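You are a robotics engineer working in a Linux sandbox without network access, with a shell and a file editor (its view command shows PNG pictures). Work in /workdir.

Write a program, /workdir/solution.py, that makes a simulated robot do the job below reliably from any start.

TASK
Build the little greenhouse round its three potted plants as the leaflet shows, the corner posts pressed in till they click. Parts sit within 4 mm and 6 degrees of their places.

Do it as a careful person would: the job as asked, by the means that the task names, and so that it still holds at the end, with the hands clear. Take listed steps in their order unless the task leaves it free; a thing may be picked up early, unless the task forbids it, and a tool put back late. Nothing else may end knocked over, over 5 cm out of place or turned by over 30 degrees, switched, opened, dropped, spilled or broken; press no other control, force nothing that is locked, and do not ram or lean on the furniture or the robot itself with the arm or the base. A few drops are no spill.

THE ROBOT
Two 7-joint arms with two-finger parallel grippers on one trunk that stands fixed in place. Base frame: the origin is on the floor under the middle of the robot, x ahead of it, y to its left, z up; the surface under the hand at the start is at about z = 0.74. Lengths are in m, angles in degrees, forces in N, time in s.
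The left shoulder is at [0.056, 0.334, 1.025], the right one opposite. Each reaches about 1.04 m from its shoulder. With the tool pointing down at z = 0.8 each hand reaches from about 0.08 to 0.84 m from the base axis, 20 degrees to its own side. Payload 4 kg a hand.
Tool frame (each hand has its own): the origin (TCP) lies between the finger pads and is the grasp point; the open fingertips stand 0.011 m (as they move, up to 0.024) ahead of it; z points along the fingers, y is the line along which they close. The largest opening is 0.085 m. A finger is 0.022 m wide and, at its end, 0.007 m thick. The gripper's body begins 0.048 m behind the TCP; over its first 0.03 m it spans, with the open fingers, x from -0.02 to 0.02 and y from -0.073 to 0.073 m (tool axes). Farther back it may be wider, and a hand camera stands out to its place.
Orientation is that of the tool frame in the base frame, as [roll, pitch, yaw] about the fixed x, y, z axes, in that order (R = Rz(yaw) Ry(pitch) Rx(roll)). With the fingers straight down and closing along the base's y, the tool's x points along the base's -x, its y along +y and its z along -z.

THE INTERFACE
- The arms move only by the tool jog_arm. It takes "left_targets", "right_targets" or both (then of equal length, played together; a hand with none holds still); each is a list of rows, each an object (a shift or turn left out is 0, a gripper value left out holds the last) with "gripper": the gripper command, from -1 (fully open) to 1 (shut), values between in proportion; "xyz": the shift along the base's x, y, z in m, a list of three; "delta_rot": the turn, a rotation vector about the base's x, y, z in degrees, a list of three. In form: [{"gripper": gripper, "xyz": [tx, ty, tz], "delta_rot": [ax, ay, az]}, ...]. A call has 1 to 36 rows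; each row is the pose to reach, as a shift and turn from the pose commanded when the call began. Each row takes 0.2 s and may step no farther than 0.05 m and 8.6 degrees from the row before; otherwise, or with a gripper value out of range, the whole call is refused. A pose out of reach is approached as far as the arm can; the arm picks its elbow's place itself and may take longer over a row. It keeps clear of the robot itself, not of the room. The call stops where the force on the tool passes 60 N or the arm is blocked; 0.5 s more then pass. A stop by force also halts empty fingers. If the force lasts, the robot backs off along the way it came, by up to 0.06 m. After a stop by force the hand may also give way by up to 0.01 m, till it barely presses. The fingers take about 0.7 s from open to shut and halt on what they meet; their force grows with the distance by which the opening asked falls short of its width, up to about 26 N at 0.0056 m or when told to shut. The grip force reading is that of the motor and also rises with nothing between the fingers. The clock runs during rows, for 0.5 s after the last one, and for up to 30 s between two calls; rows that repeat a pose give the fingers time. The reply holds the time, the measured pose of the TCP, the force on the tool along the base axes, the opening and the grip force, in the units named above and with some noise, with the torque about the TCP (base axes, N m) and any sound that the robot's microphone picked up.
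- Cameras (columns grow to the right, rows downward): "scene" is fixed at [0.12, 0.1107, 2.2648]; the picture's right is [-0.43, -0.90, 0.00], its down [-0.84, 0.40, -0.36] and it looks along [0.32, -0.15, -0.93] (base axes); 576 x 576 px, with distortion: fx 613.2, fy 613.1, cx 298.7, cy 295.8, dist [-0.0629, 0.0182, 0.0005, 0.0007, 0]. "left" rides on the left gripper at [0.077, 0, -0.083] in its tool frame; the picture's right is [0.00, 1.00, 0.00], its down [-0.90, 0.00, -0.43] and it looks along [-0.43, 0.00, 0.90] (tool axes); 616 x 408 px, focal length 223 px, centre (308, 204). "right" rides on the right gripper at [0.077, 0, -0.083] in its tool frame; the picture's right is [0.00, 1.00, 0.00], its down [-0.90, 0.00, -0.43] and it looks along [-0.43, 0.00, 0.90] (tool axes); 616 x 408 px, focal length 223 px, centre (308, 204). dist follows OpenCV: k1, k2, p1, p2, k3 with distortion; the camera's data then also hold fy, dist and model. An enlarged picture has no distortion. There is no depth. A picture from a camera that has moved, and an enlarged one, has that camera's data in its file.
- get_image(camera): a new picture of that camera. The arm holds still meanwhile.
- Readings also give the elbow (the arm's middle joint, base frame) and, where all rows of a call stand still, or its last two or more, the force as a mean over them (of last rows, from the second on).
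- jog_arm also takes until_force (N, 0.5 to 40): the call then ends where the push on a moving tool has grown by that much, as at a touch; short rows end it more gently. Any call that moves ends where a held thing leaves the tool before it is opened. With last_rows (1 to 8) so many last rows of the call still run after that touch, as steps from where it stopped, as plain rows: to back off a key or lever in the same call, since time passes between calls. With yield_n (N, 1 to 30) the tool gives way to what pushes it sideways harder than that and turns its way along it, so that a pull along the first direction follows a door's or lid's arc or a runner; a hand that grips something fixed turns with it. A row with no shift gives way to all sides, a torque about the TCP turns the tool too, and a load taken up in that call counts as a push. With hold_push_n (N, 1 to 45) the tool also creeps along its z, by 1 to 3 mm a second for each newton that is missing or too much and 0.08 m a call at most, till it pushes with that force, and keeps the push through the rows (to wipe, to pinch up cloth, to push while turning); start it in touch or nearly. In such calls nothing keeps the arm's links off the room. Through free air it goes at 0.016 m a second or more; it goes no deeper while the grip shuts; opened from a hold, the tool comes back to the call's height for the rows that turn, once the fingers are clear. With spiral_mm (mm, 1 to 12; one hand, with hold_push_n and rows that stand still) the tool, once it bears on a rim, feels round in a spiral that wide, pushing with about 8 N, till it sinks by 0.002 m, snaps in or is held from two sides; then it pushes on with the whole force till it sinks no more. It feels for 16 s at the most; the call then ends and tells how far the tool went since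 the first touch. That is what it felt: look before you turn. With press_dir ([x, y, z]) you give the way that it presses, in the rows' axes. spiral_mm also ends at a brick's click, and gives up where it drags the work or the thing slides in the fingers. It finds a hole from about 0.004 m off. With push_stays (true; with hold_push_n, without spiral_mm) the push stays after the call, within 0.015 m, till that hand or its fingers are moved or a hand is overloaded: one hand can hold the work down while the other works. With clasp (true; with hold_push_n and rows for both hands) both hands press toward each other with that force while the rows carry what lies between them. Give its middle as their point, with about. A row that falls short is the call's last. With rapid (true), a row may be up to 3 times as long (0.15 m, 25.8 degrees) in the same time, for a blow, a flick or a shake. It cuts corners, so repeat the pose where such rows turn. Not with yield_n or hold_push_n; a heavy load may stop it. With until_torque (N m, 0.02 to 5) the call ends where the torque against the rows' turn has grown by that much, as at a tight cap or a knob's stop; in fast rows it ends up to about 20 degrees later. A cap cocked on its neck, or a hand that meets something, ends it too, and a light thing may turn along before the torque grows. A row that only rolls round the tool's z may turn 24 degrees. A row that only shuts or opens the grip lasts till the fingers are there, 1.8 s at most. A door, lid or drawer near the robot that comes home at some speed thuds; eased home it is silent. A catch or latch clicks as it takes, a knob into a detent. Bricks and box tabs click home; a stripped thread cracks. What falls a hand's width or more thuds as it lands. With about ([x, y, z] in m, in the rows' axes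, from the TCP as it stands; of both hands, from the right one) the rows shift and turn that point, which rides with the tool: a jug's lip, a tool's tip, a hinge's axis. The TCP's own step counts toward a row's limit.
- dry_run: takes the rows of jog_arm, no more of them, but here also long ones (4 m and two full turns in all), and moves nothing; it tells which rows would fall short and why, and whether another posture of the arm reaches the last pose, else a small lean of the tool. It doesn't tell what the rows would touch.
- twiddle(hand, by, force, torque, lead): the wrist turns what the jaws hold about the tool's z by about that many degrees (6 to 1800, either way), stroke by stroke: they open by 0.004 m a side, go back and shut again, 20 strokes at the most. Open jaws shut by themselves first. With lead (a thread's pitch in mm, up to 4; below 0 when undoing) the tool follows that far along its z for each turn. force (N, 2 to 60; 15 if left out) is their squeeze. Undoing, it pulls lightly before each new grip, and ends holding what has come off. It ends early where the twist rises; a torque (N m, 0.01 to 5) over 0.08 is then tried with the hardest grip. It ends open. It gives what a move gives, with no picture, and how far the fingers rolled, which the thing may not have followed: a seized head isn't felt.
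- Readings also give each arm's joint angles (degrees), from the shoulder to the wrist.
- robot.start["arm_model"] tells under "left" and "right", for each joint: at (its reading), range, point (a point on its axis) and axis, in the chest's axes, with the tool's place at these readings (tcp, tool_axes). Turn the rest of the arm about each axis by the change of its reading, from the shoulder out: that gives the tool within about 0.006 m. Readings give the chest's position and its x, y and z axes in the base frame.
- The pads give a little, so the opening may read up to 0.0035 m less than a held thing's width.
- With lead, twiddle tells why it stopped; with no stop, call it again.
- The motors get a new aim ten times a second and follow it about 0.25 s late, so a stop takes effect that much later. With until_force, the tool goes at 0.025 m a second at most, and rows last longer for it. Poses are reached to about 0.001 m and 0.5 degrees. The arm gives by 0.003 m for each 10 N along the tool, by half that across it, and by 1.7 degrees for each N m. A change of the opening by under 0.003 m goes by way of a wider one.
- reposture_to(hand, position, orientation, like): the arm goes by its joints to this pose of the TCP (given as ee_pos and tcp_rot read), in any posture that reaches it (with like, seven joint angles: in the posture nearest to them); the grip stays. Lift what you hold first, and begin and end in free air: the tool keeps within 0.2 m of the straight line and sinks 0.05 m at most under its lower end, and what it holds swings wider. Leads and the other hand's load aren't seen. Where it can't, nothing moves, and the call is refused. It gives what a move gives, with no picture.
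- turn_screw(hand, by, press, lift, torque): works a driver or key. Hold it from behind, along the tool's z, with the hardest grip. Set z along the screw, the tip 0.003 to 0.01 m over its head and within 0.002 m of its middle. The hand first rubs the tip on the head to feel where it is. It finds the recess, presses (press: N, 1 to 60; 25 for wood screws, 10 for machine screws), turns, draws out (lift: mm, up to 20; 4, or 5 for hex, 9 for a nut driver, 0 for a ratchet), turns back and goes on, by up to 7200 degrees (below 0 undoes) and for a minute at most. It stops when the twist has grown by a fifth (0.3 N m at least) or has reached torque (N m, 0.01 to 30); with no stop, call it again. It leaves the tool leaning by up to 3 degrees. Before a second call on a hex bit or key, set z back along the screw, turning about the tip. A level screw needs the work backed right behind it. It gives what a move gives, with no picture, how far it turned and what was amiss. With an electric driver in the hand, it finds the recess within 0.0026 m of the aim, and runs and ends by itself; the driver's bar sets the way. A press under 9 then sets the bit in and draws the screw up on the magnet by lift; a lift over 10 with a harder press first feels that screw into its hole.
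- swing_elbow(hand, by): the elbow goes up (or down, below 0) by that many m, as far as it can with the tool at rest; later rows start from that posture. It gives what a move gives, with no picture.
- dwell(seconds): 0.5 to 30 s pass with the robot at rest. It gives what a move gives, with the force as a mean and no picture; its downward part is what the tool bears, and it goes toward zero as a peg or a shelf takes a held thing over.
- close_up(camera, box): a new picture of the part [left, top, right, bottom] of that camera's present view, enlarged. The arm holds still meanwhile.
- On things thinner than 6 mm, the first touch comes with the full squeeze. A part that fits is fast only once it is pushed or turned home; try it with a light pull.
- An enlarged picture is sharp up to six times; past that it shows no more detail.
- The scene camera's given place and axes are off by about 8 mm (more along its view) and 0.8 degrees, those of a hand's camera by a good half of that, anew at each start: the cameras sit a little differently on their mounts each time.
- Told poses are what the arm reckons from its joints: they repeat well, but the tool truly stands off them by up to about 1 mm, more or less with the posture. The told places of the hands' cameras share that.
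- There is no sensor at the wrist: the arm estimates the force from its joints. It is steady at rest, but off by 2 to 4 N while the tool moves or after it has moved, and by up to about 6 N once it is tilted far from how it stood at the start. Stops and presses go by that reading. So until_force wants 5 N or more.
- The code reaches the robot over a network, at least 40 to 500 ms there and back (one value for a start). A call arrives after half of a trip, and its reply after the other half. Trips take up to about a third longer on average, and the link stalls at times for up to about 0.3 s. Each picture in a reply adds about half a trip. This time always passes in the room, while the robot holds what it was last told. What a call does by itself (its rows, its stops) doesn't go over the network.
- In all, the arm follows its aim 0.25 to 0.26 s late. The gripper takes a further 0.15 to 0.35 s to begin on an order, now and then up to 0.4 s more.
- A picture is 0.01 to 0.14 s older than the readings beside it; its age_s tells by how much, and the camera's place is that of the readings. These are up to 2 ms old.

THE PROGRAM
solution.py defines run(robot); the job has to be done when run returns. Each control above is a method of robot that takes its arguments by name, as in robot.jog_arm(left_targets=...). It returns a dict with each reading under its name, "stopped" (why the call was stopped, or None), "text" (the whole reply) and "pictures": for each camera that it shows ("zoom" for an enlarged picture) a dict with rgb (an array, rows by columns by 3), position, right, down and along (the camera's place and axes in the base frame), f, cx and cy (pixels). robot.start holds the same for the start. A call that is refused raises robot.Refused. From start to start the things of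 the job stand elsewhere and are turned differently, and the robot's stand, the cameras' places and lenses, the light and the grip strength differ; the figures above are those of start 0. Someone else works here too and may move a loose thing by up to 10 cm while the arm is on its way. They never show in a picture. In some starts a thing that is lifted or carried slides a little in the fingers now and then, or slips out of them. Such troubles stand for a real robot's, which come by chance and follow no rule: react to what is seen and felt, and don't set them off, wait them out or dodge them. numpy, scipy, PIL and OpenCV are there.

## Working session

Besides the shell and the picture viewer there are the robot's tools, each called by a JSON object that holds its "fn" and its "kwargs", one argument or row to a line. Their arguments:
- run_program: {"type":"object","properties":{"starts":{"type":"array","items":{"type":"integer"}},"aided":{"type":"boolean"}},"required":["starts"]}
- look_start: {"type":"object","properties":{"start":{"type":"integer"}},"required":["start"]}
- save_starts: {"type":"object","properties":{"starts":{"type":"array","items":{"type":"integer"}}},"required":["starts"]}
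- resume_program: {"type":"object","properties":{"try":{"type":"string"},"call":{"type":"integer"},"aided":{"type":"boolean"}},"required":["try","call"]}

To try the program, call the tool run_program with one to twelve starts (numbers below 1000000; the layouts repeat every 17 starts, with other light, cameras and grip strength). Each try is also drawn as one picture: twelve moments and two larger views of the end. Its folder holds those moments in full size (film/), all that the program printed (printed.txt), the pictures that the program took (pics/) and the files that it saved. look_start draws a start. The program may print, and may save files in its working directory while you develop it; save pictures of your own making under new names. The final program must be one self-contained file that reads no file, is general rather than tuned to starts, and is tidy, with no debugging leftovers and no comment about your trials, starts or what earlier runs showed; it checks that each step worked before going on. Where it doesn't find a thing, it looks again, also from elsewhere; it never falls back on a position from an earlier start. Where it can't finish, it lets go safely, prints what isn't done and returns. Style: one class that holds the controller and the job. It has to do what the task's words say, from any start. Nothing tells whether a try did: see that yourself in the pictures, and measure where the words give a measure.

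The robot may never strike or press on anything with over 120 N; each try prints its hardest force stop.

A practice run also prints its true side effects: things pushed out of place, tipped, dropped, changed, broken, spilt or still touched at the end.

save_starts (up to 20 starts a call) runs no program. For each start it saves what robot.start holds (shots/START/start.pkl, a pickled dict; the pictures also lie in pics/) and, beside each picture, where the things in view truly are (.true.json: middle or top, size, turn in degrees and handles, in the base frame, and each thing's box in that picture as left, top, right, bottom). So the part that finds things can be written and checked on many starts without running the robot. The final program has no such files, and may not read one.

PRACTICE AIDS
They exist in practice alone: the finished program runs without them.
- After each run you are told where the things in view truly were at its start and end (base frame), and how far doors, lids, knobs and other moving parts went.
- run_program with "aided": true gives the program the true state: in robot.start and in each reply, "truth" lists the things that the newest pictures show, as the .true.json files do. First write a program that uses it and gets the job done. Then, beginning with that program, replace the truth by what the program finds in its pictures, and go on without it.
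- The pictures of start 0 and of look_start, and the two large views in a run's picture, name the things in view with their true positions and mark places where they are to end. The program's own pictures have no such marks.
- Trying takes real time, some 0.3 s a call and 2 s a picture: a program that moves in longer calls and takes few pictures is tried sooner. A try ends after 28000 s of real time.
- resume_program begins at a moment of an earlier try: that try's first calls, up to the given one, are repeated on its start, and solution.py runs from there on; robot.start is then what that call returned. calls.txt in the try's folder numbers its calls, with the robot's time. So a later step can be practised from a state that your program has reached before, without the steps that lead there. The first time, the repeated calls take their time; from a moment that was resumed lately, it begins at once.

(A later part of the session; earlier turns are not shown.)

```bash
cd /workdir && cat src/e_job.py
```

```text
# ---------------------------------------------------------------- the job

OTHER = {"left": "right", "right": "left"}
SIDE = {"left": 1, "right": -1}
NEAREST_WALL = -0.48               # the y of the wall on the right is taken to be this till it is seen
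# From where the table is looked over: the hand, its camera's x and y, its lean.
STATIONS = [("left", 0.44, 0.15, 28), ("left", 0.44, 0.44, 28), ("left", 0.62, 0.32, 15),
            ("right", 0.62, -0.42, 15), ("right", 0.62, -0.06, 15), ("right", 0.47, -0.28, 20)]
DETOURS = [(0, 0), (0.04, 0.07), (0.02, -0.05)]    # shifts of the stations, to look from elsewhere
WOOD, SLATE = np.array([135.0, 116.0, 83.0]), np.array([121.0, 124.0, 129.0])
HOVER = shift(z=-0.1)              # from a grip to where the hand begins its approach
ASIDE = 0.03                       # how far beside that it first looks at the part
SLIDE = 0.02                       # how far a part may slide down in the fingers unnoticed
TOPPLED = 5                        # the tilt from which a part may be taken by an edge
HOPELESS = 40                      # the cost from which a way of doing something is not tried
DETOUR_COST = 12                   # the cost of laying a part down on its way
RELAY_COST = 8                     # the cost of passing it to the other hand
PATIENCE = 6                       # how many setbacks one seat may have


class Setback(Exception):
    """A step did not work out; the message says how."""


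class Greenhouse:
    def __init__(self, robot):
        self.robot = robot
        self.reading = robot.start
        self.shapes = make_shapes()
        self.table = 0.74
        self.seats = leaflet()
        self.parts = []
        self.base = None
        self.surveys = 0
        self.sounds = ""
        self.attempts = []
        self.fall = None
        self.hands = {}
        for name in ("left", "right"):
            picture, tool = robot.start["pictures"][name], self.tool(name)
            axes = Rotation.from_matrix(np.c_[picture["right"], picture["down"], picture["along"]]).as_matrix()
            height, width = picture["rgb"].shape[:2]
            self.hands[name] = Record(arm=make_arm(robot.start, name), goal=tool, gap=0.085, load=None, watching=False,
                                      mount=inverse(tool) @ pose(picture["position"], axes), gain=np.ones(3),
                                      focal=picture["f"], centre=np.array([picture["cx"], picture["cy"]]),
                                      size=np.array([width, height]))
        self.set_wall(NEAREST_WALL)

    def set_wall(self, wall):
        """Tells the arms where the wall is, where they park, and where the other one then is."""
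        self.wall = wall
        for hand, spot in (("left", (0.33, 0.6, 1.08)), ("right", (0.42, wall + 0.2, 1.08))):
            state = self.hands[hand]
            state.arm.wall, state.parked = wall, upright_tool(spot)
            self.hands[OTHER[hand]].arm.other = links(*elbow_up(state.arm, state.parked)[1:], state.parked)

    # ------------------------------------------------------------ moving

    def tool(self, hand):
        angles = self.reading[hand + "_tcp_rot"]
        return pose(self.reading[hand + "_ee_pos"], Rotation.from_euler("xyz", angles, degrees=True).as_matrix())

    def joints(self, hand):
        return np.radians(self.reading[hand + "_joint angles"])

    def gap(self, hand):
        return self.reading[hand + "_finger_gap"]

    def jog(self, hand, rows, gap=None, **options):
        """Plays poses as rows, with the fingers going to the gap. Says whether the call was stopped."""
        state = self.hands[hand]
        state.gap = state.gap if gap is None else gap
        while rows:
            far = [np.linalg.norm(offset(state.goal, row)[3:]) > 160 * DEG for row in rows[:36]]
            count = far.index(True) if True in far else len(far)
            targets = [{"xyz": (row - state.goal)[:3, 3].tolist(), "gripper": float(1 - 2 * state.gap / 0.085),
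                        "delta_rot": (rotvec(row[:3, :3] @ state.goal[:3, :3].T) / DEG).tolist()} for row in rows[:count]]
            self.reading = self.robot.jog_arm(**{hand + "_targets": targets}, **options)
            self.sounds += "".join(line for line in self.reading["text"].splitlines() if line.startswith("heard"))
            state.goal, rows = rows[count - 1], rows[count:]
            if self.reading["stopped"] or "out of reach" in self.reading["text"]:
                state.goal = self.tool(hand)
                return True
        return False

    def move(self, hand, *targets, gap=None, stride=0.045, **options):
        """Goes through poses in straight lines, pausing at each corner."""
        rows, start = [], self.hands[hand].goal
        for target in targets:
            rows += rows[-1:] + path(start, target, stride)
            start = target
        return self.jog(hand, rows, gap, **options)

    def feel(self, hand, target, stride):
        """Goes toward a pose till the tool meets something, and says whether it did.

        The force is only an estimate, so a stop counts when it comes again at the same place.
        """
        for _ in range(4):
            before = self.tool(hand)
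            if not self.move(hand, target, stride=stride, until_force=8):
                return False
            if close(before, self.tool(hand), 2.5 * MM, 2):
                break
        return True

    def hand_points(self, hand):
        """Points on the gripper and its load, in the tool frame."""
        state = self.hands[hand]
        points = gripper_model(round(max(self.gap(hand), state.gap), 3)).skin
        if state.load:
            points = np.vstack([points, carry(state.hold, self.shapes[state.load.kind].corners)])
        return points

    def skyline(self, start, end):
        """The height of the tallest thing that stands near the way between two places."""
        way = np.linspace(start[:2, 3], end[:2, 3], 12)
        tops = [self.table + (0.08 if len(self.parts) > len(self.seats) else 0.14)]
        for part in self.parts:
            corners = carry(part.pose, self.shapes[part.kind].corners)
            held = any(part is state.load for state in self.hands.values())
            if not held and np.linalg.norm(corners[:, None, :2] - way, axis=2).min() < 0.14:
                tops.append(corners[:, 2].max())
        return max(tops)

    def rehearse(self, hand, rows):
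        """How the arm would follow these rows.

        Tells whether its elbow stays up and off the wall, whether it also ends at ease, and how near
        it comes to the other arm.
        """
        other = OTHER[hand]
        tool, points, _ = forward(self.hands[other].arm, self.joints(other))
        there, joints, safe, room = links(points[3], points[5], tool), self.joints(hand), True, np.inf
        fold = max(131 * DEG, joints[3] + 2 * DEG)    # folded further, the arm swings its elbow out
        for row in rows:
            joints, points, miss = follow(self.hands[hand].arm, joints, row)
            safe &= miss < 2 * MM and abs(joints).max() < 170 * DEG and joints[3] < fold
            safe &= points[3, 1] > self.wall + 0.1 and points[3, 2] > 1.08
            room = min(room, apart(links(points[3], points[5], row), there))
        shoulder, *_, bend, roll = joints / DEG
        easy = safe and swivel(points) < 40 and abs(shoulder) < 105 and 12 < bend < 112 and abs(roll) < 160
        return Record(safe=safe, easy=easy, room=room)

    def make_room(self, hand, rows):
        """Parks the other arm if these rows would come near it."""
        other = self.hands[OTHER[hand]]
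        if self.rehearse(hand, rows).room < (0.18 if other.watching else 0.25) and not other.load:
            if not close(other.goal, other.parked, 0.01, 5):
                self.travel(OTHER[hand], other.parked)

    def travel(self, hand, target, gap=None, then=None):
        """Goes to a pose through free air, over everything on the way, with the other arm well clear.

        The arm arrives in a posture from which it can go on to the pose then.
        """
        state = self.hands[hand]
        start, points, state.watching = state.goal, self.hand_points(hand), False
        roll = state.arm.way * self.joints(hand)[6] / DEG
        hang = max(-(points @ row[2, :3]).min() for row in [start] + path(start, target, 1.0, roll))
        hang += SLIDE if state.load else 0
        height = self.skyline(start, target) + 0.02 + hang
        up, over = (shift(z=max(0, height - place[2, 3])) @ place for place in (start, target))
        rising = path(start, up, 0.04) if up[2, 3] > start[2, 3] + MM else []
        if not self.rehearse(hand, rising).safe:    # the arm may not reach so high; it goes on from where it gets to
            self.go(hand, rising, target, may_fall_short=True)
            up, rising = state.goal, []
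        sinking = [over] + path(over, target, 0.04) if over[2, 3] > target[2, 3] + MM else []
        rows = rising + rising[-1:] + path(up, over, 0.048, roll) + sinking
        later = [] if then is None else path(target, then, 0.04)
        if not self.rehearse(hand, rows + later).easy:
            sideways = SIDE[hand] * np.clip(SIDE[hand] * (start + target)[1, 3] / 2, 0.12, 0.33)
            between = upright_tool((0.5, max(sideways, self.wall + 0.22), 0), swing_and_yaw(target)[1], 5)
            between[2, 3] = max(self.skyline(between, target) + 0.02 + hang, height) + 0.07
            there = rising + rising[-1:] + path(up, between, 0.048, roll)
            onward = path(between, over, 0.048) + sinking
            rows = there + onward
            if not self.rehearse(hand, rows + later).easy:
                self.go(hand, there if self.rehearse(hand, there).safe else rising, target)
                self.reposture(hand, between)
                rows = onward
                if not self.rehearse(hand, rows + later).safe:
                    self.make_room(hand, rows)
                    self.reposture(hand, shift(z=0.06) @ over)
                    rows = path(state.goal, target, 0.04)
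        self.go(hand, rows, target, gap, later)

    def paced(self, hand, rows):
        """These rows with more between them where a joint would have to hurry: the elbow would swing out."""
        state, joints, slower = self.hands[hand], self.joints(hand), []
        for last, row in zip([state.goal, *rows], rows):
            before, joints = joints, follow(state.arm, joints, row)[0]
            count = 1 + int(np.abs(joints - before).max() / (10 * DEG))
            slower += [nudge(last, offset(last, row) * k / count) for k in range(1, count)] + [row]
        return slower

    def go(self, hand, rows, target, gap=None, later=(), may_fall_short=False):
        """Plays rows through free air, with the other arm out of their way and out of that of the later ones."""
        if target is not self.hands[hand].parked and rows:
            self.make_room(hand, [*rows, *later])
        if self.jog(hand, self.paced(hand, rows), gap) and (self.reading["stopped"] or not may_fall_short):
            raise Setback("it slipped out of the fingers" if self.hands[hand].load and not self.holding(hand)
                          else f"the {hand} arm was stopped on its way")

    def reposture(self, hand, target):
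        """Goes to a pose by the joints, so that the elbow comes straight up."""
        state = self.hands[hand]
        with suppress(self.robot.Refused):
            self.reading = self.robot.reposture_to(
                hand=hand, position=target[:3, 3].tolist(), like=elbow_up(state.arm, target)[0].tolist(),
                orientation=Rotation.from_matrix(target[:3, :3]).as_euler("xyz", degrees=True).tolist())
        state.goal = self.tool(hand)
        if not close(state.goal, target, 0.005, 2):
            raise Setback(f"the {hand} arm could not change its posture")

    # ------------------------------------------------------------ looking

    def look(self, hand, points, margin=0.015, lenience=0.45):
        """An enlarged picture from a hand's camera that shows these points.

        lenience is how much an edge counts in it that has not the part's colour, as in shade or glare.
        """
        state = self.hands[hand]
        self.jog(hand, [state.goal])    # lets the arm settle
        tool = state.goal = self.tool(hand)
        grippers = [(bulk(gripper_solids(self.gap(name))[:7]), self.tool(name)) for name in self.hands]
        view = Record(hand=hand, tool=tool, camera=tool @ state.mount, focal=state.focal, centre=state.centre,
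                      lenience=lenience, gap=self.gap(hand), grippers=grippers)
        rim = np.concatenate([points + margin * way for way in np.vstack([np.eye(3), -np.eye(3)])])
        pixels = np.clip(project(view, rim), 0, state.size)
        low, high = pixels.min(axis=0), pixels.max(axis=0)
        half = state.size / 2 * np.clip(((high - low) / state.size).max(), 1 / 6, 1)
        middle = np.clip((low + high) / 2, half, state.size - half)
        box = np.rint(np.r_[middle - half, middle + half]).astype(int).tolist()
        picture = self.robot.close_up(camera=hand, box=box)["pictures"]["zoom"]
        view.focal, view.centre, view.rgb = picture["f"], np.array([picture["cx"], picture["cy"]]), picture["rgb"]
        return self.develop(view)

    def develop(self, view):
        """Brings a picture up to date with its camera's calibration and white balance."""
        state = self.hands[view.hand]
        view.camera = view.tool @ state.mount
        view.image = cv2.GaussianBlur((view.rgb * state.gain).astype(np.float32), (0, 0), 0.7)
        view.clear = np.ones(view.rgb.shape[:2], np.uint8)
        for corners in gripper_solids(view.gap)[:7]:
            outline = project(view, carry(view.tool, np.array(corners) * MM))
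            cv2.fillConvexPoly(view.clear, cv2.convexHull(outline.astype(np.int32)), 0)
        return view

    def look_at(self, hand, part, margin=0.015):
        return self.look(hand, carry(part.pose, self.shapes[part.kind].corners), margin)

    def view_from(self, hand, point, yaw, lean, away):
        """Brings the camera to face a point, with the hand turned about so, as far as the arm allows."""
        state, options = self.hands[hand], []
        for turned, leaned in product(range(-120, 121, 15), range(0, 51, 5)):
            tool = upright_tool((0, 0, 0), turned, leaned)
            tool = pose(point - carry(tool @ state.mount, (0, 0, away))) @ tool
            cost = 3 * strain(state.arm, tool, 120) + ((turned - yaw) / 20) ** 2 + ((leaned - lean) / 8) ** 2
            options.append((cost, tool))
        self.travel(hand, min(options, key=lambda option: option[0])[1], gap=0.085)

    def look_round(self, spot, points, margin, away, lenience):
        """Pictures of these points from three sides of a spot."""
        hand, views = "left" if spot[1] > self.base.pose[1, 3] - 0.1 else "right", []
        for yaw, lean in ((0, 50), (-70, 50), (-70, 0)):
< truncated lines 267-594 >
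...turn("z", yaw), views, sigma) for yaw in yaws]
        fit = max(fits, key=lambda fit: fit.agreement)
        if fit.quality < 0.35:
            raise Setback("it is not where it was expected")
        part.pose = fit.pose

    def examine(self, part):
        """Settles from close by which way round a part lies, and forgets it if it is not there."""
        corners = self.shapes[part.kind].corners
        spot = pose(carry(part.pose, (corners.min(axis=0) + corners.max(axis=0)) / 2))
        away = 0.12 + 1.3 * (self.skyline(spot, spot) - self.table)
        views = self.look_round(spot[:3, 3], carry(part.pose, corners), 0.03, away, 0.45)
        guesses = [part.pose @ other for other in [LEVEL, *KINDS[part.kind].alike]]
        sigma = spread(4, 5, 5, 4, 3, 15 if part.kind == "post" else 3)
        fit = max((self.fit(part, guess, views, sigma) for guess in guesses), key=lambda fit: fit.agreement)
        part.pose, part.examined = fit.pose, True
        if fit.quality < 0.5:
            self.forget(part)

    def forget(self, part):
        self.parts = [other for other in self.parts if other is not part]

    def beside(self, hand, tool):
        """A pose a little to one side of this one, the easier for the arm."""
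        return min((tool @ shift(y=way * ASIDE) for way in (1, -1)), key=lambda side: strain(self.hands[hand].arm, side))

    def reach_for(self, hand, part, way, doubt):
        """Finds a part from close by and brings the open fingers round it. doubt: how far off its pose may be."""
        state, grasp = self.hands[hand], way.swing @ way.grasp
        self.travel(hand, self.beside(hand, part.pose @ grasp @ HOVER), way.gap, then=part.pose @ grasp)
        first = self.look_at(hand, part, 0.025)
        self.measure(part, [first], own_axes(part.pose, doubt), range(-30, 46, 15) if part.kind == "post" else (0,))
        self.move(hand, part.pose @ grasp @ HOVER, part.pose @ grasp @ shift(z=-0.065))
        if self.feel(hand, part.pose @ grasp, 0.005):
            if not close(state.goal, part.pose @ grasp, 4 * MM, 3):
                raise Setback("the fingers met something on their way to it")
            grasp = inverse(part.pose) @ shift(z=MM) @ state.goal
        second, sigma = self.look_at(hand, part), spread(1.5, 1.5, 1.5, 1, 1, 2)
        seen_first = part.pose
        self.measure(part, [second], sigma)
        if close(seen_first, part.pose, 2.5 * MM, 5):
            with suppress(Setback):
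                self.measure(part, [first, second], sigma)
        self.move(hand, part.pose @ grasp, stride=0.005)

    def grip(self, hand, part, way):
        """Shuts the fingers on a part, which they draw to their middle."""
        state = self.hands[hand]
        self.jog(hand, [state.goal], gap=0)
        hold = inverse(self.tool(hand)) @ part.pose @ way.swing
        state.load, state.way, state.hold, self.sounds = part, way, shift(y=-carry(hold, way.pivot)[1]) @ hold, ""

    def gripped(self, hand, skew=0.0):
        """Whether the opening is the width of the load. If not, it is askew, jammed or not alone."""
        return -2.4 < (self.gap(hand) - self.hands[hand].way.width) / MM < 1.2 + 20 * np.tan(skew)

    def take(self, hand, part, way):
        """Grips a loose part and lifts it."""
        state, skew = self.hands[hand], np.linalg.norm(rotvec(way.swing[:3, :3]))
        self.reach_for(hand, part, way, spread(4, 4, 3, 1.5, 1.5, 8 if part.kind == "post" else 3))
        self.grip(hand, part, way)
        state.origins, low, corners = [part.pose @ way.swing], state.goal, self.shapes[part.kind].corners
        sweep = np.linalg.norm(carry(way.swing, corners) - corners, axis=1).max()    # room to swing into line
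        if self.gripped(hand, skew):
            if not self.move(hand, shift(z=0.03 + sweep) @ low, stride=0.006) and self.gripped(hand):
                return
        if self.holding(hand):
            self.feel(hand, low, 0.005)
            self.jog(hand, [state.goal] * 2, gap=way.gap)
            state.load = None
        raise Setback("it did not come up cleanly in the fingers")

    def hand_over(self, hand, relay):
        """Passes the part in a hand to the other one."""
        giver, part, taker = self.hands[hand], self.hands[hand].load, OTHER[hand]
        self.travel(taker, self.hands[taker].parked)    # so that it comes from its own side
        self.travel(hand, relay.place @ inverse(giver.hold))
        part.pose, free, gap = giver.goal @ giver.hold @ relay.twin, taker, relay.way.gap
        try:
            self.reach_for(taker, part, relay.way, spread(4, 4, 4, 3, 3, 3))
            self.grip(taker, part, relay.way)
            if not self.gripped(taker):
                raise Setback("the other hand did not get hold of it")
            self.hands[taker].origins, free, gap = [], hand, giver.way.leave
        finally:
            state = self.hands[free]
            self.jog(free, [state.goal] * 2, gap=gap)
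            state.load = None
            self.move(free, state.goal @ HOVER, stride=0.012)
            self.travel(free, state.parked)

    def measure_hold(self, views):
        """Finds how the part lies in the fingers, in which it may have slid or turned."""
        state, part = self.hands[views[0].hand], self.hands[views[0].hand].load
        if not self.holding(views[0].hand):
            raise Setback("it slipped out of the fingers")
        pivot = pose(state.way.pivot)
        shape, guess = merge([(self.shapes[part.kind], inverse(pivot))]), part.pose @ pivot
        play, swing = KINDS[part.kind].play
        sigma = np.hypot(own_axes(state.hold, spread(play, 0.4, play, 0.4, swing, 0.4)),
                         own_axes(guess, spread(0, 0, 2.5, *((1.5, 1.5, 3) if part.kind == "roof pane" else (0, 0, 0)))))
        fit = likeliest([fit_pose(shape, shift(z=-slide * MM) @ guess, views, sigma, self.bodies(part))
                         for slide in (0, 5, 10, 15, 20, 25, -6)])
        if fit.quality < 0.35:
            raise Setback("it has shifted in the fingers")
        part.pose = fit.pose @ inverse(pivot)
        state.hold = inverse(views[0].tool) @ part.pose

    def sight(self, hand, seat, points):
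        """Pictures of points at a seat, and the motion from where the seat is thought to be to where they show it."""
        views = [self.look(name, points, 0.03) for name in (hand, OTHER[hand])[:1 + (seat.kind in EDGE_ON)]]
        support = next(other for other in self.parts if other.kind == seat.on)
        fixed = [support] + [other for other in self.parts if other.placed and other.kind == "post" and seat.on == "base"]
        site = merge([(self.shapes[other.kind], inverse(support.pose) @ other.pose) for other in fixed])
        seen = []
        for view, sigma in zip(views, (spread(1, 1, 0.7, 0.15, 0.15, 0.3), spread(2, 2, 2, 0.15, 0.15, 0.3))):
            fit = fit_pose(site, support.pose, [view], sigma, self.bodies(*fixed))
            if fit.quality < 0.25 and not seen:
                raise Setback("its seat could not be seen")
            seen.append(fit.pose if fit.quality > 0.3 else support.pose)
            view.camera = seen[0] @ inverse(seen[-1]) @ view.camera    # so that both cameras agree on the seat
        return views, seen[0] @ inverse(support.pose)

    def aim(self, hand, seat, place):
        """Looks at the part in the hand and at its seat. Gives the tool's pose that brings them together."""
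        state, part = self.hands[hand], self.hands[hand].load
        part.pose, corners = state.goal @ state.hold, self.shapes[part.kind].corners
        views, error = self.sight(hand, seat, np.vstack([carry(part.pose, corners), carry(place, corners)]))
        part.pose = views[0].tool @ state.hold
        self.measure_hold(views)
        return error @ place @ inverse(state.hold)

    def press(self, hand, home, kind):
        """Lowers the part in the hand into its seat. Says whether it went home."""
        entry = KINDS[kind].entry
        for force in (8, 16, 26) if kind == "post" else (8, 13):
            self.move(hand, shift(z=-(force + 4) * MM) @ home, stride=0.0025, until_force=force)
            short = (self.tool(hand) - home)[2, 3] / MM
            done = "snap" in self.sounds if kind == "post" else short < 3.5
            if done or (force > 8 and short > 0.65 * entry):
                break
        return done

    def relieve(self, hand):
        """Takes the downward push off the tool."""
        goal = self.hands[hand].goal
        if (self.tool(hand) - goal)[2, 3] > 0.5 * MM:
            self.move(hand, shift(z=(self.tool(hand) - goal)[2, 3]) @ goal)

    def put(self, hand, seat, place):
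        """Carries the part in the hand to its seat and sets it in."""
        state, above = self.hands[hand], shift(z=(KINDS[seat.kind].entry + 8) * MM)
        home = place @ inverse(state.hold)
        self.travel(hand, shift(z=SLIDE) @ above @ home, then=home)
        if seat.kind in EDGE_ON:
            self.watch(OTHER[hand])
        for _ in range(3):
            for _ in range(3):
                home, before = self.aim(hand, seat, place), state.goal
                self.move(hand, above @ home)
                if close(before, state.goal, 1.5 * MM, 1):
                    break
            if self.press(hand, home, seat.kind):
                return self.relieve(hand)
            place = shift(*(self.tool(hand) - home)[:2, 3]) @ place    # a chamfer pushes it toward its seat
            self.move(hand, above @ home, stride=0.01)
        raise Setback("it did not go into its seat")

    def set_down(self, hand, place):
        """Lowers the part in the hand at a place till it rests, and lets go."""
        part, there = self.hands[hand].load, place @ inverse(self.hands[hand].hold)
        self.travel(hand, shift(z=0.02 + SLIDE) @ there, then=there)
        self.feel(hand, shift(z=-0.015) @ there, 0.0025)
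        self.relieve(hand)
        self.release(hand)
        part.pose = place

    def release(self, hand):
        """Opens the fingers and takes them up and away."""
        state, part = self.hands[hand], self.hands[hand].load
        self.jog(hand, [state.goal] * 2, gap=state.way.leave)
        part.pose, state.load = self.tool(hand) @ state.hold, None
        self.move(hand, shift(z=np.clip(self.table + 0.27 - state.goal[2, 3], 0, 0.06)) @ state.goal, stride=0.012)

    def inspect(self, hand, seat, part, place):
        """Checks that a part which has been let go sits in its place, and no higher."""
        self.move(hand, self.beside(hand, self.hands[hand].goal @ shift(z=-0.03)))
        part.pose, corners = place, self.shapes[part.kind].corners
        views, error = self.sight(hand, seat, carry(place, corners))
        place, middle = error @ place, pose(corners.mean(axis=0))
        fit = likeliest([self.fit(part, shift(z=rise * MM) @ place, views, spread(2, 2, 2, 2, 2, 2)) for rise in (0, 7)])
        part.pose = fit.pose
        if fit.quality < 0.35 or not close(place @ middle, fit.pose @ middle, 4 * MM, 5):
            raise Setback("it does not sit right")

    # ------------------------------------------------------------ the job

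    def advance(self, seat):
        """Makes the next transfer toward filling a seat."""
        for part in self.loose(seat):
            # From afar it is easily mistaken which way round these lie.
            doubtful = part.kind == "cap" or (self.fall and tilt(part.pose) > 20) or len(self.attempts) > 1
            if doubtful and not part.examined:
                self.examine(part)
        plan = self.plan(seat)
        self.attempts.append(plan)
        hand, part = plan.hand, plan.part
        part.pose = plan.start
        self.take(hand, part, plan.way)
        if not plan.final:
            return self.set_down(hand, plan.end)
        if plan.relay:
            self.hand_over(hand, plan.relay)
            hand = OTHER[hand]
        self.put(hand, seat, plan.end)
        self.release(hand)
        if part.kind != "post":    # a post has clicked
            self.inspect(hand, seat, part, plan.end)
        self.settle(seat, part, plan.end)

    def settle(self, seat, part, place):
        part.pose, part.placed, seat.part, self.attempts = place, True, part, []

    def holding(self, hand):
        return self.hands[hand].load is not None and self.gap(hand) > 0.5 * MM

    def put_away(self, hand):
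        """Sets down what a hand holds: where it came from, else on the free table; failing that, lowers it where it is."""
        state, part = self.hands[hand], self.hands[hand].load
        part.pose = state.goal @ state.hold
        for place in [*state.origins, *self.stages(part)][:3]:
            with suppress(Setback):
                if self.holding(hand):
                    self.set_down(hand, place)
        if self.holding(hand):
            self.feel(hand, shift(z=self.table - state.goal[2, 3]) @ state.goal, 0.005)
            self.relieve(hand)

    def recover(self, seat):
        """After a setback: puts away what a hand still holds and brings both hands up, empty."""
        for hand, state in self.hands.items():
            if self.holding(hand):
                self.put_away(hand)
            if state.load:
                part, spot = state.load, np.r_[state.goal[:2, 3], self.table]
                self.release(hand)
                site = self.seat_pose(seat)
                if part.kind == "post" and "snap" in self.sounds and np.linalg.norm((part.pose - site)[:2, 3]) < 0.03:
                    self.settle(seat, part, site)    # it fell into its socket and clicked
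                else:
                    self.fall = Record(kind=part.kind, spot=spot, site=site)
                    self.forget(part)
            if state.goal[2, 3] < self.table + 0.2:
                self.move(hand, state.goal @ shift(z=-0.07), stride=0.012)

    def build(self):
        """Fills the seats in the leaflet's order, looking over the table anew after each setback."""
        surveyed = False
        for seat in self.seats:
            setbacks = 0
            while not seat.part and setbacks < PATIENCE:
                try:
                    if not surveyed:
                        self.survey()
                        surveyed = True
                    self.advance(seat)
                except (Setback, self.robot.Refused) as setback:
                    print(f"{seat.name}: {setback}")
                    setbacks, surveyed = setbacks + 1, False
                    with suppress(self.robot.Refused):
                        self.recover(seat)
            if not seat.part:
                break
        for hand, state in self.hands.items():
            with suppress(Setback, self.robot.Refused):
                self.travel(hand, state.parked)
        undone = [seat.name for seat in self.seats if not seat.part]
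        print("Not done: " + ", ".join(undone) if undone else "The greenhouse is built.")


def run(robot):
    Greenhouse(robot).build()
```

```bash
cd /workdir && cp bak/solution041.py solution.py && sed -n 264,596p src/e_job.py
```

```text
        """Pictures of these points from three sides of a spot."""
        hand, views = "left" if spot[1] > self.base.pose[1, 3] - 0.1 else "right", []
        for yaw, lean in ((0, 50), (-70, 50), (-70, 0)):
            self.view_from(hand, spot, yaw * SIDE[hand], lean, away)
            views.append(self.look(hand, points, margin, lenience))
        return views

    def watch(self, hand):
        """Brings a free hand to where its camera sees the greenhouse from the side."""
        if not self.hands[hand].watching:
            spot = (0.42, self.base.pose[1, 3] + 0.31 * SIDE[hand], self.table + 0.29)
            self.travel(hand, upright_tool(spot, 110 * SIDE[hand], -35), gap=0.085)
            self.hands[hand].watching = True

    def find_wall(self):
        """Finds where the wooden table ends at the wall."""
        self.travel("right", upright_tool((0.55, NEAREST_WALL + 0.22, self.table + 0.32), 0, 25), gap=0.085)
        ys = np.arange(-0.72, -0.38, 0.005)
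        points = np.array(block(np.linspace(0.6, 0.85, 20), ys, [self.table]))
        view = self.look("right", points)
        colours = sample(view.image, project(view, points).reshape(-1, len(ys), 2))
        warmth = np.percentile((colours[..., 0] - colours[..., 2]) / (colours.sum(axis=-1) + 12), 75, axis=0)
        self.set_wall(ys[np.argmax(warmth > (warmth.min() + warmth.max()) / 2)])

    def overviews(self):
        """Pictures of the whole table, each time from other places than the last."""
        dx, dy = DETOURS[self.surveys % len(DETOURS)]
        self.surveys += 1
        views = []
        for hand, x, y, lean in STATIONS:
            y, tool = max(y + dy, self.wall + 0.19), upright_tool((0, 0, 0), 0, lean)
            camera = (tool @ self.hands[hand].mount)[:3, 3]
            self.travel(hand, pose((x + dx, y, self.table + 0.42) - camera) @ tool, gap=0.085)
            for near, far, top in ((0.31, 0.62, 0), (0.57, 0.81, 0.11)):
                views.append(self.look(hand, np.array([(near, y, self.table), (far, y, self.table + top)]), 0, 0))
        return views

    def balance(self, views, points, reference):
        """Sets each camera's white balance so that the median colour at these points becomes the reference."""
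        for hand, state in self.hands.items():
            colours = [sample(view.rgb, pixels[None])[0][in_picture(view, pixels)]
                       for view in views if view.hand == hand for pixels in [project(view, points)]]
            state.gain = reference / np.maximum(np.median(np.vstack(colours), axis=0), 1)
        for view in views:
            self.develop(view)

    def calibrate(self):
        """Solves for both cameras' mounts and the base's pose from pictures of the base."""
        views, names, shape = [], list(self.hands), self.shapes["base"]
        for hand, inward in (("right", 1), ("left", -1)):
            for yaw, lean in ((90 * inward, 45), (45 * inward, 5), (0, 25), (-60 * inward, 30)):
                self.view_from(hand, self.base.pose[:3, 3], yaw, lean, 0.25)
                views.append(self.look_at(hand, self.base, 0.025))
        self.balance(views, carry(self.base.pose, np.array(block(range(-80, 81, 10), (-45, 45), [0])) * MM), SLATE)
        sightings = []
        for view in views:
            fit = fit_pose(shape, self.base.pose, [view], spread(7, 7, 10, 0.6, 0.6, 1.5))
            if fit.quality > 0.5:
                found = fit.matches[0]
                good = (found.weight > 0.1) & (np.abs(found.offset) < 1.2)
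                sightings.append((view, found.points[good], project(view, carry(fit.pose, found.points[good]))))
        if any(sum(view.hand == name for view, _, _ in sightings) < 3 for name in names):
            raise Setback("the cameras could not be calibrated on the base")
        sigma = np.r_[np.tile(spread(8, 8, 12, 1, 1, 1), 2), spread(20, 20, 10, 0.05, 0.05, 5)]

        def misses(steps):
            steps = steps.reshape(3, 6)
            parts = [steps.ravel() / sigma]
            for view, points, pixels in sightings:
                camera = view.tool @ nudge(self.hands[view.hand].mount, steps[names.index(view.hand)])
                trial = Record(camera=camera, focal=view.focal, centre=view.centre)
                parts.append((project(trial, carry(nudge(self.base.pose, steps[2]), points)) - pixels).ravel()
                             * 3 / np.sqrt(len(points)))
            return np.concatenate(parts)
        steps = least_squares(misses, np.zeros(18), x_scale=sigma).x.reshape(3, 6)
        for name, step in zip(names, steps):
            self.hands[name].mount = nudge(self.hands[name].mount, step)
        self.base.pose = nudge(self.base.pose, steps[2])
        self.table = self.base.pose[2, 3] - 0.022

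    # ------------------------------------------------------------ finding

    def bodies(self, *without):
        return [(self.shapes[part.kind].body, part.pose) for part in self.parts
                if not any(part is other for other in without)]

    def fit(self, part, guess, views, sigma):
        """Fits a part's model near a guess; a pot's turn about its own axis cannot be seen and is kept."""
        sigma = sigma * (1, 1, 1, 1, 1, 0.01 if part.kind == "pot" else 1)
        shape = self.shapes[part.kind]
        showing = [view for view in views if in_picture(view, project(view, carry(guess, shape.corners))).mean() > 0.2]
        return fit_pose(shape, guess, showing or views, sigma, self.bodies(part))

    def candidates(self, kind, views, count, hints, fallen):
        """Fits of a kind's model wherever its colour suggests one, and at the hints; the best first."""
        shape, fits = self.shapes[kind], []
        colours = [shape.colour[0]] + ["bright white"] * (fallen and shape.colour[0] == "white")
        maps = [colour_maps(views, colour) for colour in colours]
        strays = tumble(shape, maps[-1], self.fall.spot, 6) if fallen else []
        rests = [(shift(z=self.table + height * MM - carry(turned, shape.corners)[:, 2].min()) @ turned, yaws)
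                 for turned, height, yaws in KINDS[kind].rests]
        for guess in [*propose(shape, rests, maps[0], count + 4), *hints, *strays]:
            sigma = own_axes(guess, spread(4, 4, 4, 2, 2, 10 if kind in ("pot", "post") else 3))
            sigma[0] = max(sigma[0], np.ptp(shape.corners[:, 0]) / 25)
            fit = self.fit(Record(kind=kind), guess, views, sigma)
            inside, outside = (carry(fit.pose, points) for points in probes(shape, guess))
            contrast = max(colour_at(one, inside) - colour_at(one, outside) for one in maps)
            if self.base and not -0.24 < (fit.pose - self.base.pose)[0, 3] < 0.18:    # the table's edge, or the leaflet
                fit.quality *= 0.5
            if contrast > 0.12:
                fits.append((fit.quality ** 3 * contrast, fit))
        return [fit for _, fit in sorted(fits, key=lambda entry: -entry[0])]

    def seek(self, kind, views, count, least, hints=(), fallen=False):
        """Finds up to so many further parts of a kind that fit at least so well."""
        shape = self.shapes[kind]
        sockets = [part for part in self.parts if fallen and part.placed and part.kind in ("base", "frame")]
        for fit in self.candidates(kind, views, count, hints, fallen):
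            points = carry(fit.pose, shape.points)
            overlap = any((distance(body, carry(inverse(place), points)) < -0.5 * MM).mean() > 0.05
                          for body, place in self.bodies(*sockets))
            twin = any(np.linalg.norm((points - carry(part.pose, shape.points)).mean(axis=0)) < 0.03
                       for part in self.parts if part.kind == kind)
            if count and fit.quality > least and not overlap and not twin:
                self.parts.append(Record(kind=kind, pose=fit.pose, placed=False, plant=None, examined=False))
                count -= 1

    def find_base(self):
        """Finds the base and calibrates the cameras on it. Gives the pictures of the table."""
        self.parts, self.base = [], None
        self.find_wall()
        views = self.overviews()
        self.balance(views, np.array(block(np.linspace(0.45, 0.8, 20), np.linspace(-0.5, 0.5, 50), [self.table])), WOOD)
        self.seek("base", views, 1, 0.3)
        if not self.parts:
            raise Setback("the base was not found")
        self.base = self.parts[0]
        self.base.pose = pose(self.base.pose[:3, 3]) @ turn("z", heading(self.base.pose) % 180 - 180)
        self.calibrate()
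        self.base.placed = True
        return views

    def survey(self):
        """Finds all parts that are still loose."""
        views = self.overviews() if self.base and self.base.placed else self.find_base()
        fallen = self.fall and any(seat.kind == self.fall.kind and not seat.part for seat in self.seats) and self.fall.kind
        if fallen:
            views += self.look_round(self.fall.spot, self.fall.spot[None], 0.17, 0.38, 0)
        last_seen, self.parts = self.parts, [part for part in self.parts if part.placed]
        for view in views:
            self.develop(view)
        for (rank, least), kind in product(enumerate((0.62, 0.45, 0.3)), KINDS):
            missing = sum(seat.kind == kind for seat in self.seats) - sum(part.kind == kind for part in self.parts)
            hints = [part.pose for part in last_seen if part.kind == kind and not part.placed]
            if kind == fallen:    # it may have dropped into its seat, askew
                hints += [self.fall.site @ turn("x", i) @ turn("y", j) for i, j in product((0, -12, 12), repeat=2)]
            if missing > 0:
                self.seek(kind, views, missing, least + 0.1 * (kind == fallen), hints, kind == fallen and rank > 0)
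            for view, part in product(views, self.parts):
                if part.kind == kind != "base":
                    cover(view, self.shapes[kind], part.pose)
        self.name_plants([self.develop(view) for view in views])

    def name_plants(self, views):
        """Tells the loose pots apart by the colour of their plants."""
        pots = [part for part in self.parts if part.kind == "pot" and not part.placed]
        names = [seat.plant for seat in self.seats if seat.plant and not seat.part]
        crown = np.array(lathe([(3, 56), (6, 55), (9, 53), (11, 52)], count=12)) * MM
        for pot in pots:
            pixels = [project(view, carry(pot.pose, crown)) for view in views]
            shown = [in_picture(view, at) & (sample(view.clear, at[None])[0] > 0) for view, at in zip(views, pixels)]
            colours = np.vstack([sample(view.image, at[None])[0][good] for view, at, good in zip(views, pixels, shown)])
            pot.shade = colours.sum(axis=0) / max(colours.sum(), 1)
        order = min(permutations(names, len(pots)),
                    key=lambda order: sum(np.sum((pot.shade - PLANTS[name]) ** 2) for pot, name in zip(pots, order)))
        for pot, name in zip(pots, order):
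            pot.plant = name

    # ------------------------------------------------------------ planning

    def seat_pose(self, seat):
        return next(part.pose for part in self.parts if part.kind == seat.on) @ seat.place

    def crowding(self, tool, gaps, part, place):
        """How near the gripper, open and shut, comes to anything with the part at this place: 0 when well clear."""
        opened, shut = (gripper_model(gap) for gap in gaps)
        points = carry(tool, opened.skin)
        fingers = opened.skin[:, 2] > -0.02
        floor = carry(place, self.shapes[part.kind].corners)[:, 2].min()
        if gaps[1] < 4 * MM and tilt(place) % 170 > 10:    # a finger may go under a thin edge
            floor = min(floor, self.table + 0.007)
        lacks = [floor + 2 * MM - points[fingers, 2].min(), self.wall + 0.015 - points[:, 1].min(),
                 0.4 * (self.table + 0.025 - points[~fingers, 2].min()),    # the boards and their pegs
                 0.2 * ((points @ (1, 0, -0.3)).max() + 0.3 * self.table - self.base.pose[0, 3] - 0.17)]    # the leaflet
        for other in self.parts:
            shape, there = self.shapes[other.kind], place if other is part else other.pose
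            checks = [(opened, back, 1.5 if other is part else 6) for back in (0, 0.04)]
            for model, back, margin in checks + [(shut, 0, 2)] * (other is not part):
                lacks.append(margin * MM - room_between(shape, model, inverse(there) @ tool @ shift(z=-back)))
        return (max(0, *lacks) / (1.2 * MM)) ** 2

    def easiest(self, hand, grasp, gaps, part, place, limit):
        """Of the turns that leave a part the same, the one in which it is handled best there; with its cost."""
        arm, best, options = self.hands[hand].arm, (limit, None), []
        for twin in twins(part.kind) if limit > 0 else []:
            tool = place @ twin @ grasp
            cost = max(strain(arm, there) for there in (tool, tool @ HOVER, shift(z=0.13) @ tool))
            lean, yaw = tilt(tool @ DOWN), swing_and_yaw(tool)[1]
            options.append((cost + (lean / 45) ** 2 + (lean / 55) ** 6 + (yaw / 150) ** 2, twin))
        for cost, twin in sorted(options, key=lambda option: option[0]):
            if cost < best[0]:
                cost += self.crowding(place @ twin @ grasp, gaps, part, place @ twin)
                best = min(best, (cost, twin), key=lambda option: option[0])
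        return best

    def taking(self, hand, way, part, place, limit):
        """The cost of taking a part from a place in some way, and the part's pose for it; None if over the limit."""
        grasp = way.swing @ way.grasp
        failures = sum(tried.hand == hand and close(tried.way.swing @ tried.way.grasp, grasp, 0.015, 14)
                       for tried in self.attempts)
        price = way.cost + (5 * max(0, failures - 1) if way.swing is LEVEL else 12 * failures)
        cost, twin = self.easiest(hand, grasp, (way.gap, way.width), part, place, limit - price)
        return None if twin is None else Record(cost=price + cost, way=way, place=place @ twin)

    def leaving(self, hand, way, part, place, limit):
        """The same for letting go of it at a place. A grip far from its middle costs more."""
        price = abs(way.pivot[0]) / (6 * MM)
        cost, twin = self.easiest(hand, way.grasp, (way.leave, way.width), part, place, limit - price)
        return None if twin is None else Record(cost=price + cost, way=way, place=place @ twin)

    def transfer(self, part, start, end, limit):
        """The easiest way, under a limit of cost, to bring a part from one pose to another; else None."""
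        best, toppled = None, bool(tilt(start) > TOPPLED)
        options = ways(part.kind, toppled) + scoops(part.kind) * (toppled and part.kind in WALL_PANES)
        for way, hand in product(options, self.hands):
            take = self.taking(hand, way, part, start, limit - abs(way.pivot[0]) / (6 * MM))
            leave = take and self.leaving(hand, way, part, end, limit - take.cost)
            if leave:
                limit = take.cost + leave.cost
                best = Record(cost=limit, part=part, hand=hand, way=way, start=take.place, end=leave.place, relay=None)
        return best

    def meeting(self, grips):
        """Where in the air both hands can best hold a part at once, with the cost. grips: each one's grasp and opening."""
        (left, left_gap), (right, right_gap) = grips["left"], grips["right"]
        across = left[:3, 2] - right[:3, 2]
        rooms = (room_between(gripper_model(left_gap), gripper_model(right_gap),
                              shift(z=back) @ inverse(left) @ right @ shift(z=-other_back))
                 for back, other_back in ((0, 0), (0.04, 0), (0, 0.04)))
        if np.linalg.norm(across) < 1.1 or any(room < 8 * MM for room in rooms):
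            return np.inf, None
        sideways = unit(np.cross(across, (0.6, 0.48, 0.64)))
        facing = pose(rotation=[sideways, -unit(across), np.cross(unit(across), sideways)])
        options = []
        for angle in range(0, 360, 20):
            place = shift(0.56, 0, self.table + 0.36) @ turn("y", angle) @ facing @ pose(-(left + right)[:3, 3] / 2)
            options.append((sum(max(strain(self.hands[hand].arm, there, 112) for there in (tool, tool @ HOVER))
                                + (tilt(tool @ DOWN) / 70) ** 4 + (swing_and_yaw(tool)[1] / 140) ** 4
                                for hand, tool in (("left", place @ left), ("right", place @ right))), place))
        return min(options, key=lambda option: option[0])

    def relay(self, part, site, limit):
        """The easiest way, under a limit, to pick up a toppled part by an edge and pass it to the other hand for a site."""
        best, endings = None, {}
        for hand in self.hands:
            leaves = (self.leaving(hand, way, part, site, 12 - way.cost) for way in ways(part.kind, False))
            endings[OTHER[hand]] = [(RELAY_COST + leave.way.cost + leave.cost, leave) for leave in leaves if leave]
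        for way, hand in product(scoops(part.kind), self.hands):
            take = self.taking(hand, way, part, part.pose, limit - min([cost for cost, _ in endings[hand]], default=limit))
            for (cost, leave), twin in product(endings[hand] if take else [], twins(part.kind)):
                if take.cost + cost < limit:
                    grips = {hand: (way.grasp, way.leave), OTHER[hand]: (twin @ leave.way.grasp, leave.way.gap)}
                    effort, place = self.meeting(grips)
                    if take.cost + cost + effort < limit:
                        limit = take.cost + cost + effort
                        best = Record(cost=limit, part=part, hand=hand, way=way, start=take.place, end=leave.place,
                                      relay=Record(place=place, twin=twin, way=leave.way))
        return best

    def stages(self, part):
        """Poses on the free table before the base in which a part can be laid down as it lies now."""
        shape = self.shapes[part.kind]
        for side, yaw in product((0, 0.05, -0.05, 0.1, -0.1), range(0, 360, 45)):
            turned = turn("z", yaw) @ pose(rotation=part.pose[:3, :3])
            corners = carry(turned, shape.corners)
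            middle = (corners.min(axis=0) + corners.max(axis=0)) / 2
            place = self.base.pose[:3, 3] + (-0.15, side, 0) - middle
            place[2] = self.table - corners[:, 2].min()
            points = carry(pose(place) @ turned, shape.skin)
            inside = (np.abs(carry(inverse(self.base.pose), points)[:, :2] - (0, -0.15)) < (0.155, 0.07)).all()
            if inside and all(distance(body, carry(inverse(there), points)).min() > 0.015
                              for body, there in self.bodies(part)):
                yield pose(place) @ turned

    def loose(self, seat):
        return [part for part in self.parts if part.kind == seat.kind and part.plant == seat.plant and not part.placed]

    def route(self, parts, site):
        """The next transfer that brings one of these parts toward a site: straight there, or to where it is handier."""
        best, limit = None, 2 * HOPELESS
        for part in parts:
            direct = self.transfer(part, part.pose, site, min(limit, HOPELESS))
            if tilt(part.pose) > TOPPLED:
                direct = self.relay(part, site, direct.cost if direct else min(limit, HOPELESS + RELAY_COST)) or direct
            if direct:
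                best, limit, direct.final = direct, direct.cost, True
        for part in parts:
            for stage in self.stages(part) if limit > DETOUR_COST and part.kind not in WALL_PANES else []:
                first = self.transfer(part, part.pose, stage, min(limit - DETOUR_COST, HOPELESS))
                second = first and self.transfer(part, stage, site, min(limit - DETOUR_COST - first.cost, HOPELESS - 5))
                if second:
                    best, limit, first.final = first, DETOUR_COST + first.cost + second.cost, False
        return best

    def plan(self, seat):
        """The next transfer toward filling a seat. A part that has fallen onto the base goes first."""
        loose, site = self.loose(seat), self.seat_pose(seat)
        if not loose:
            raise Setback("it was not found")
        on_base = [part for part in loose for there in [inverse(self.base.pose) @ part.pose]
                   if (np.abs(carry(there, self.shapes[part.kind].corners)[:, :2]) < (0.125, 0.08)).all(axis=1).any()]
        best = self.route(on_base, site) or self.route(loose, site)
        if not best:
            raise Setback("no hand can take it to its place")
        return best

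    # ------------------------------------------------------------ taking and placing

    def measure(self, part, views, sigma, yaws=(0,)):
        """Brings a part's pose up to date from close pictures."""
        fits = [self.fit(part, part.pose @ turn("z", yaw), views, sigma) for yaw in yaws]
        fit = max(fits, key=lambda fit: fit.agreement)
        if fit.quality < 0.35:
```

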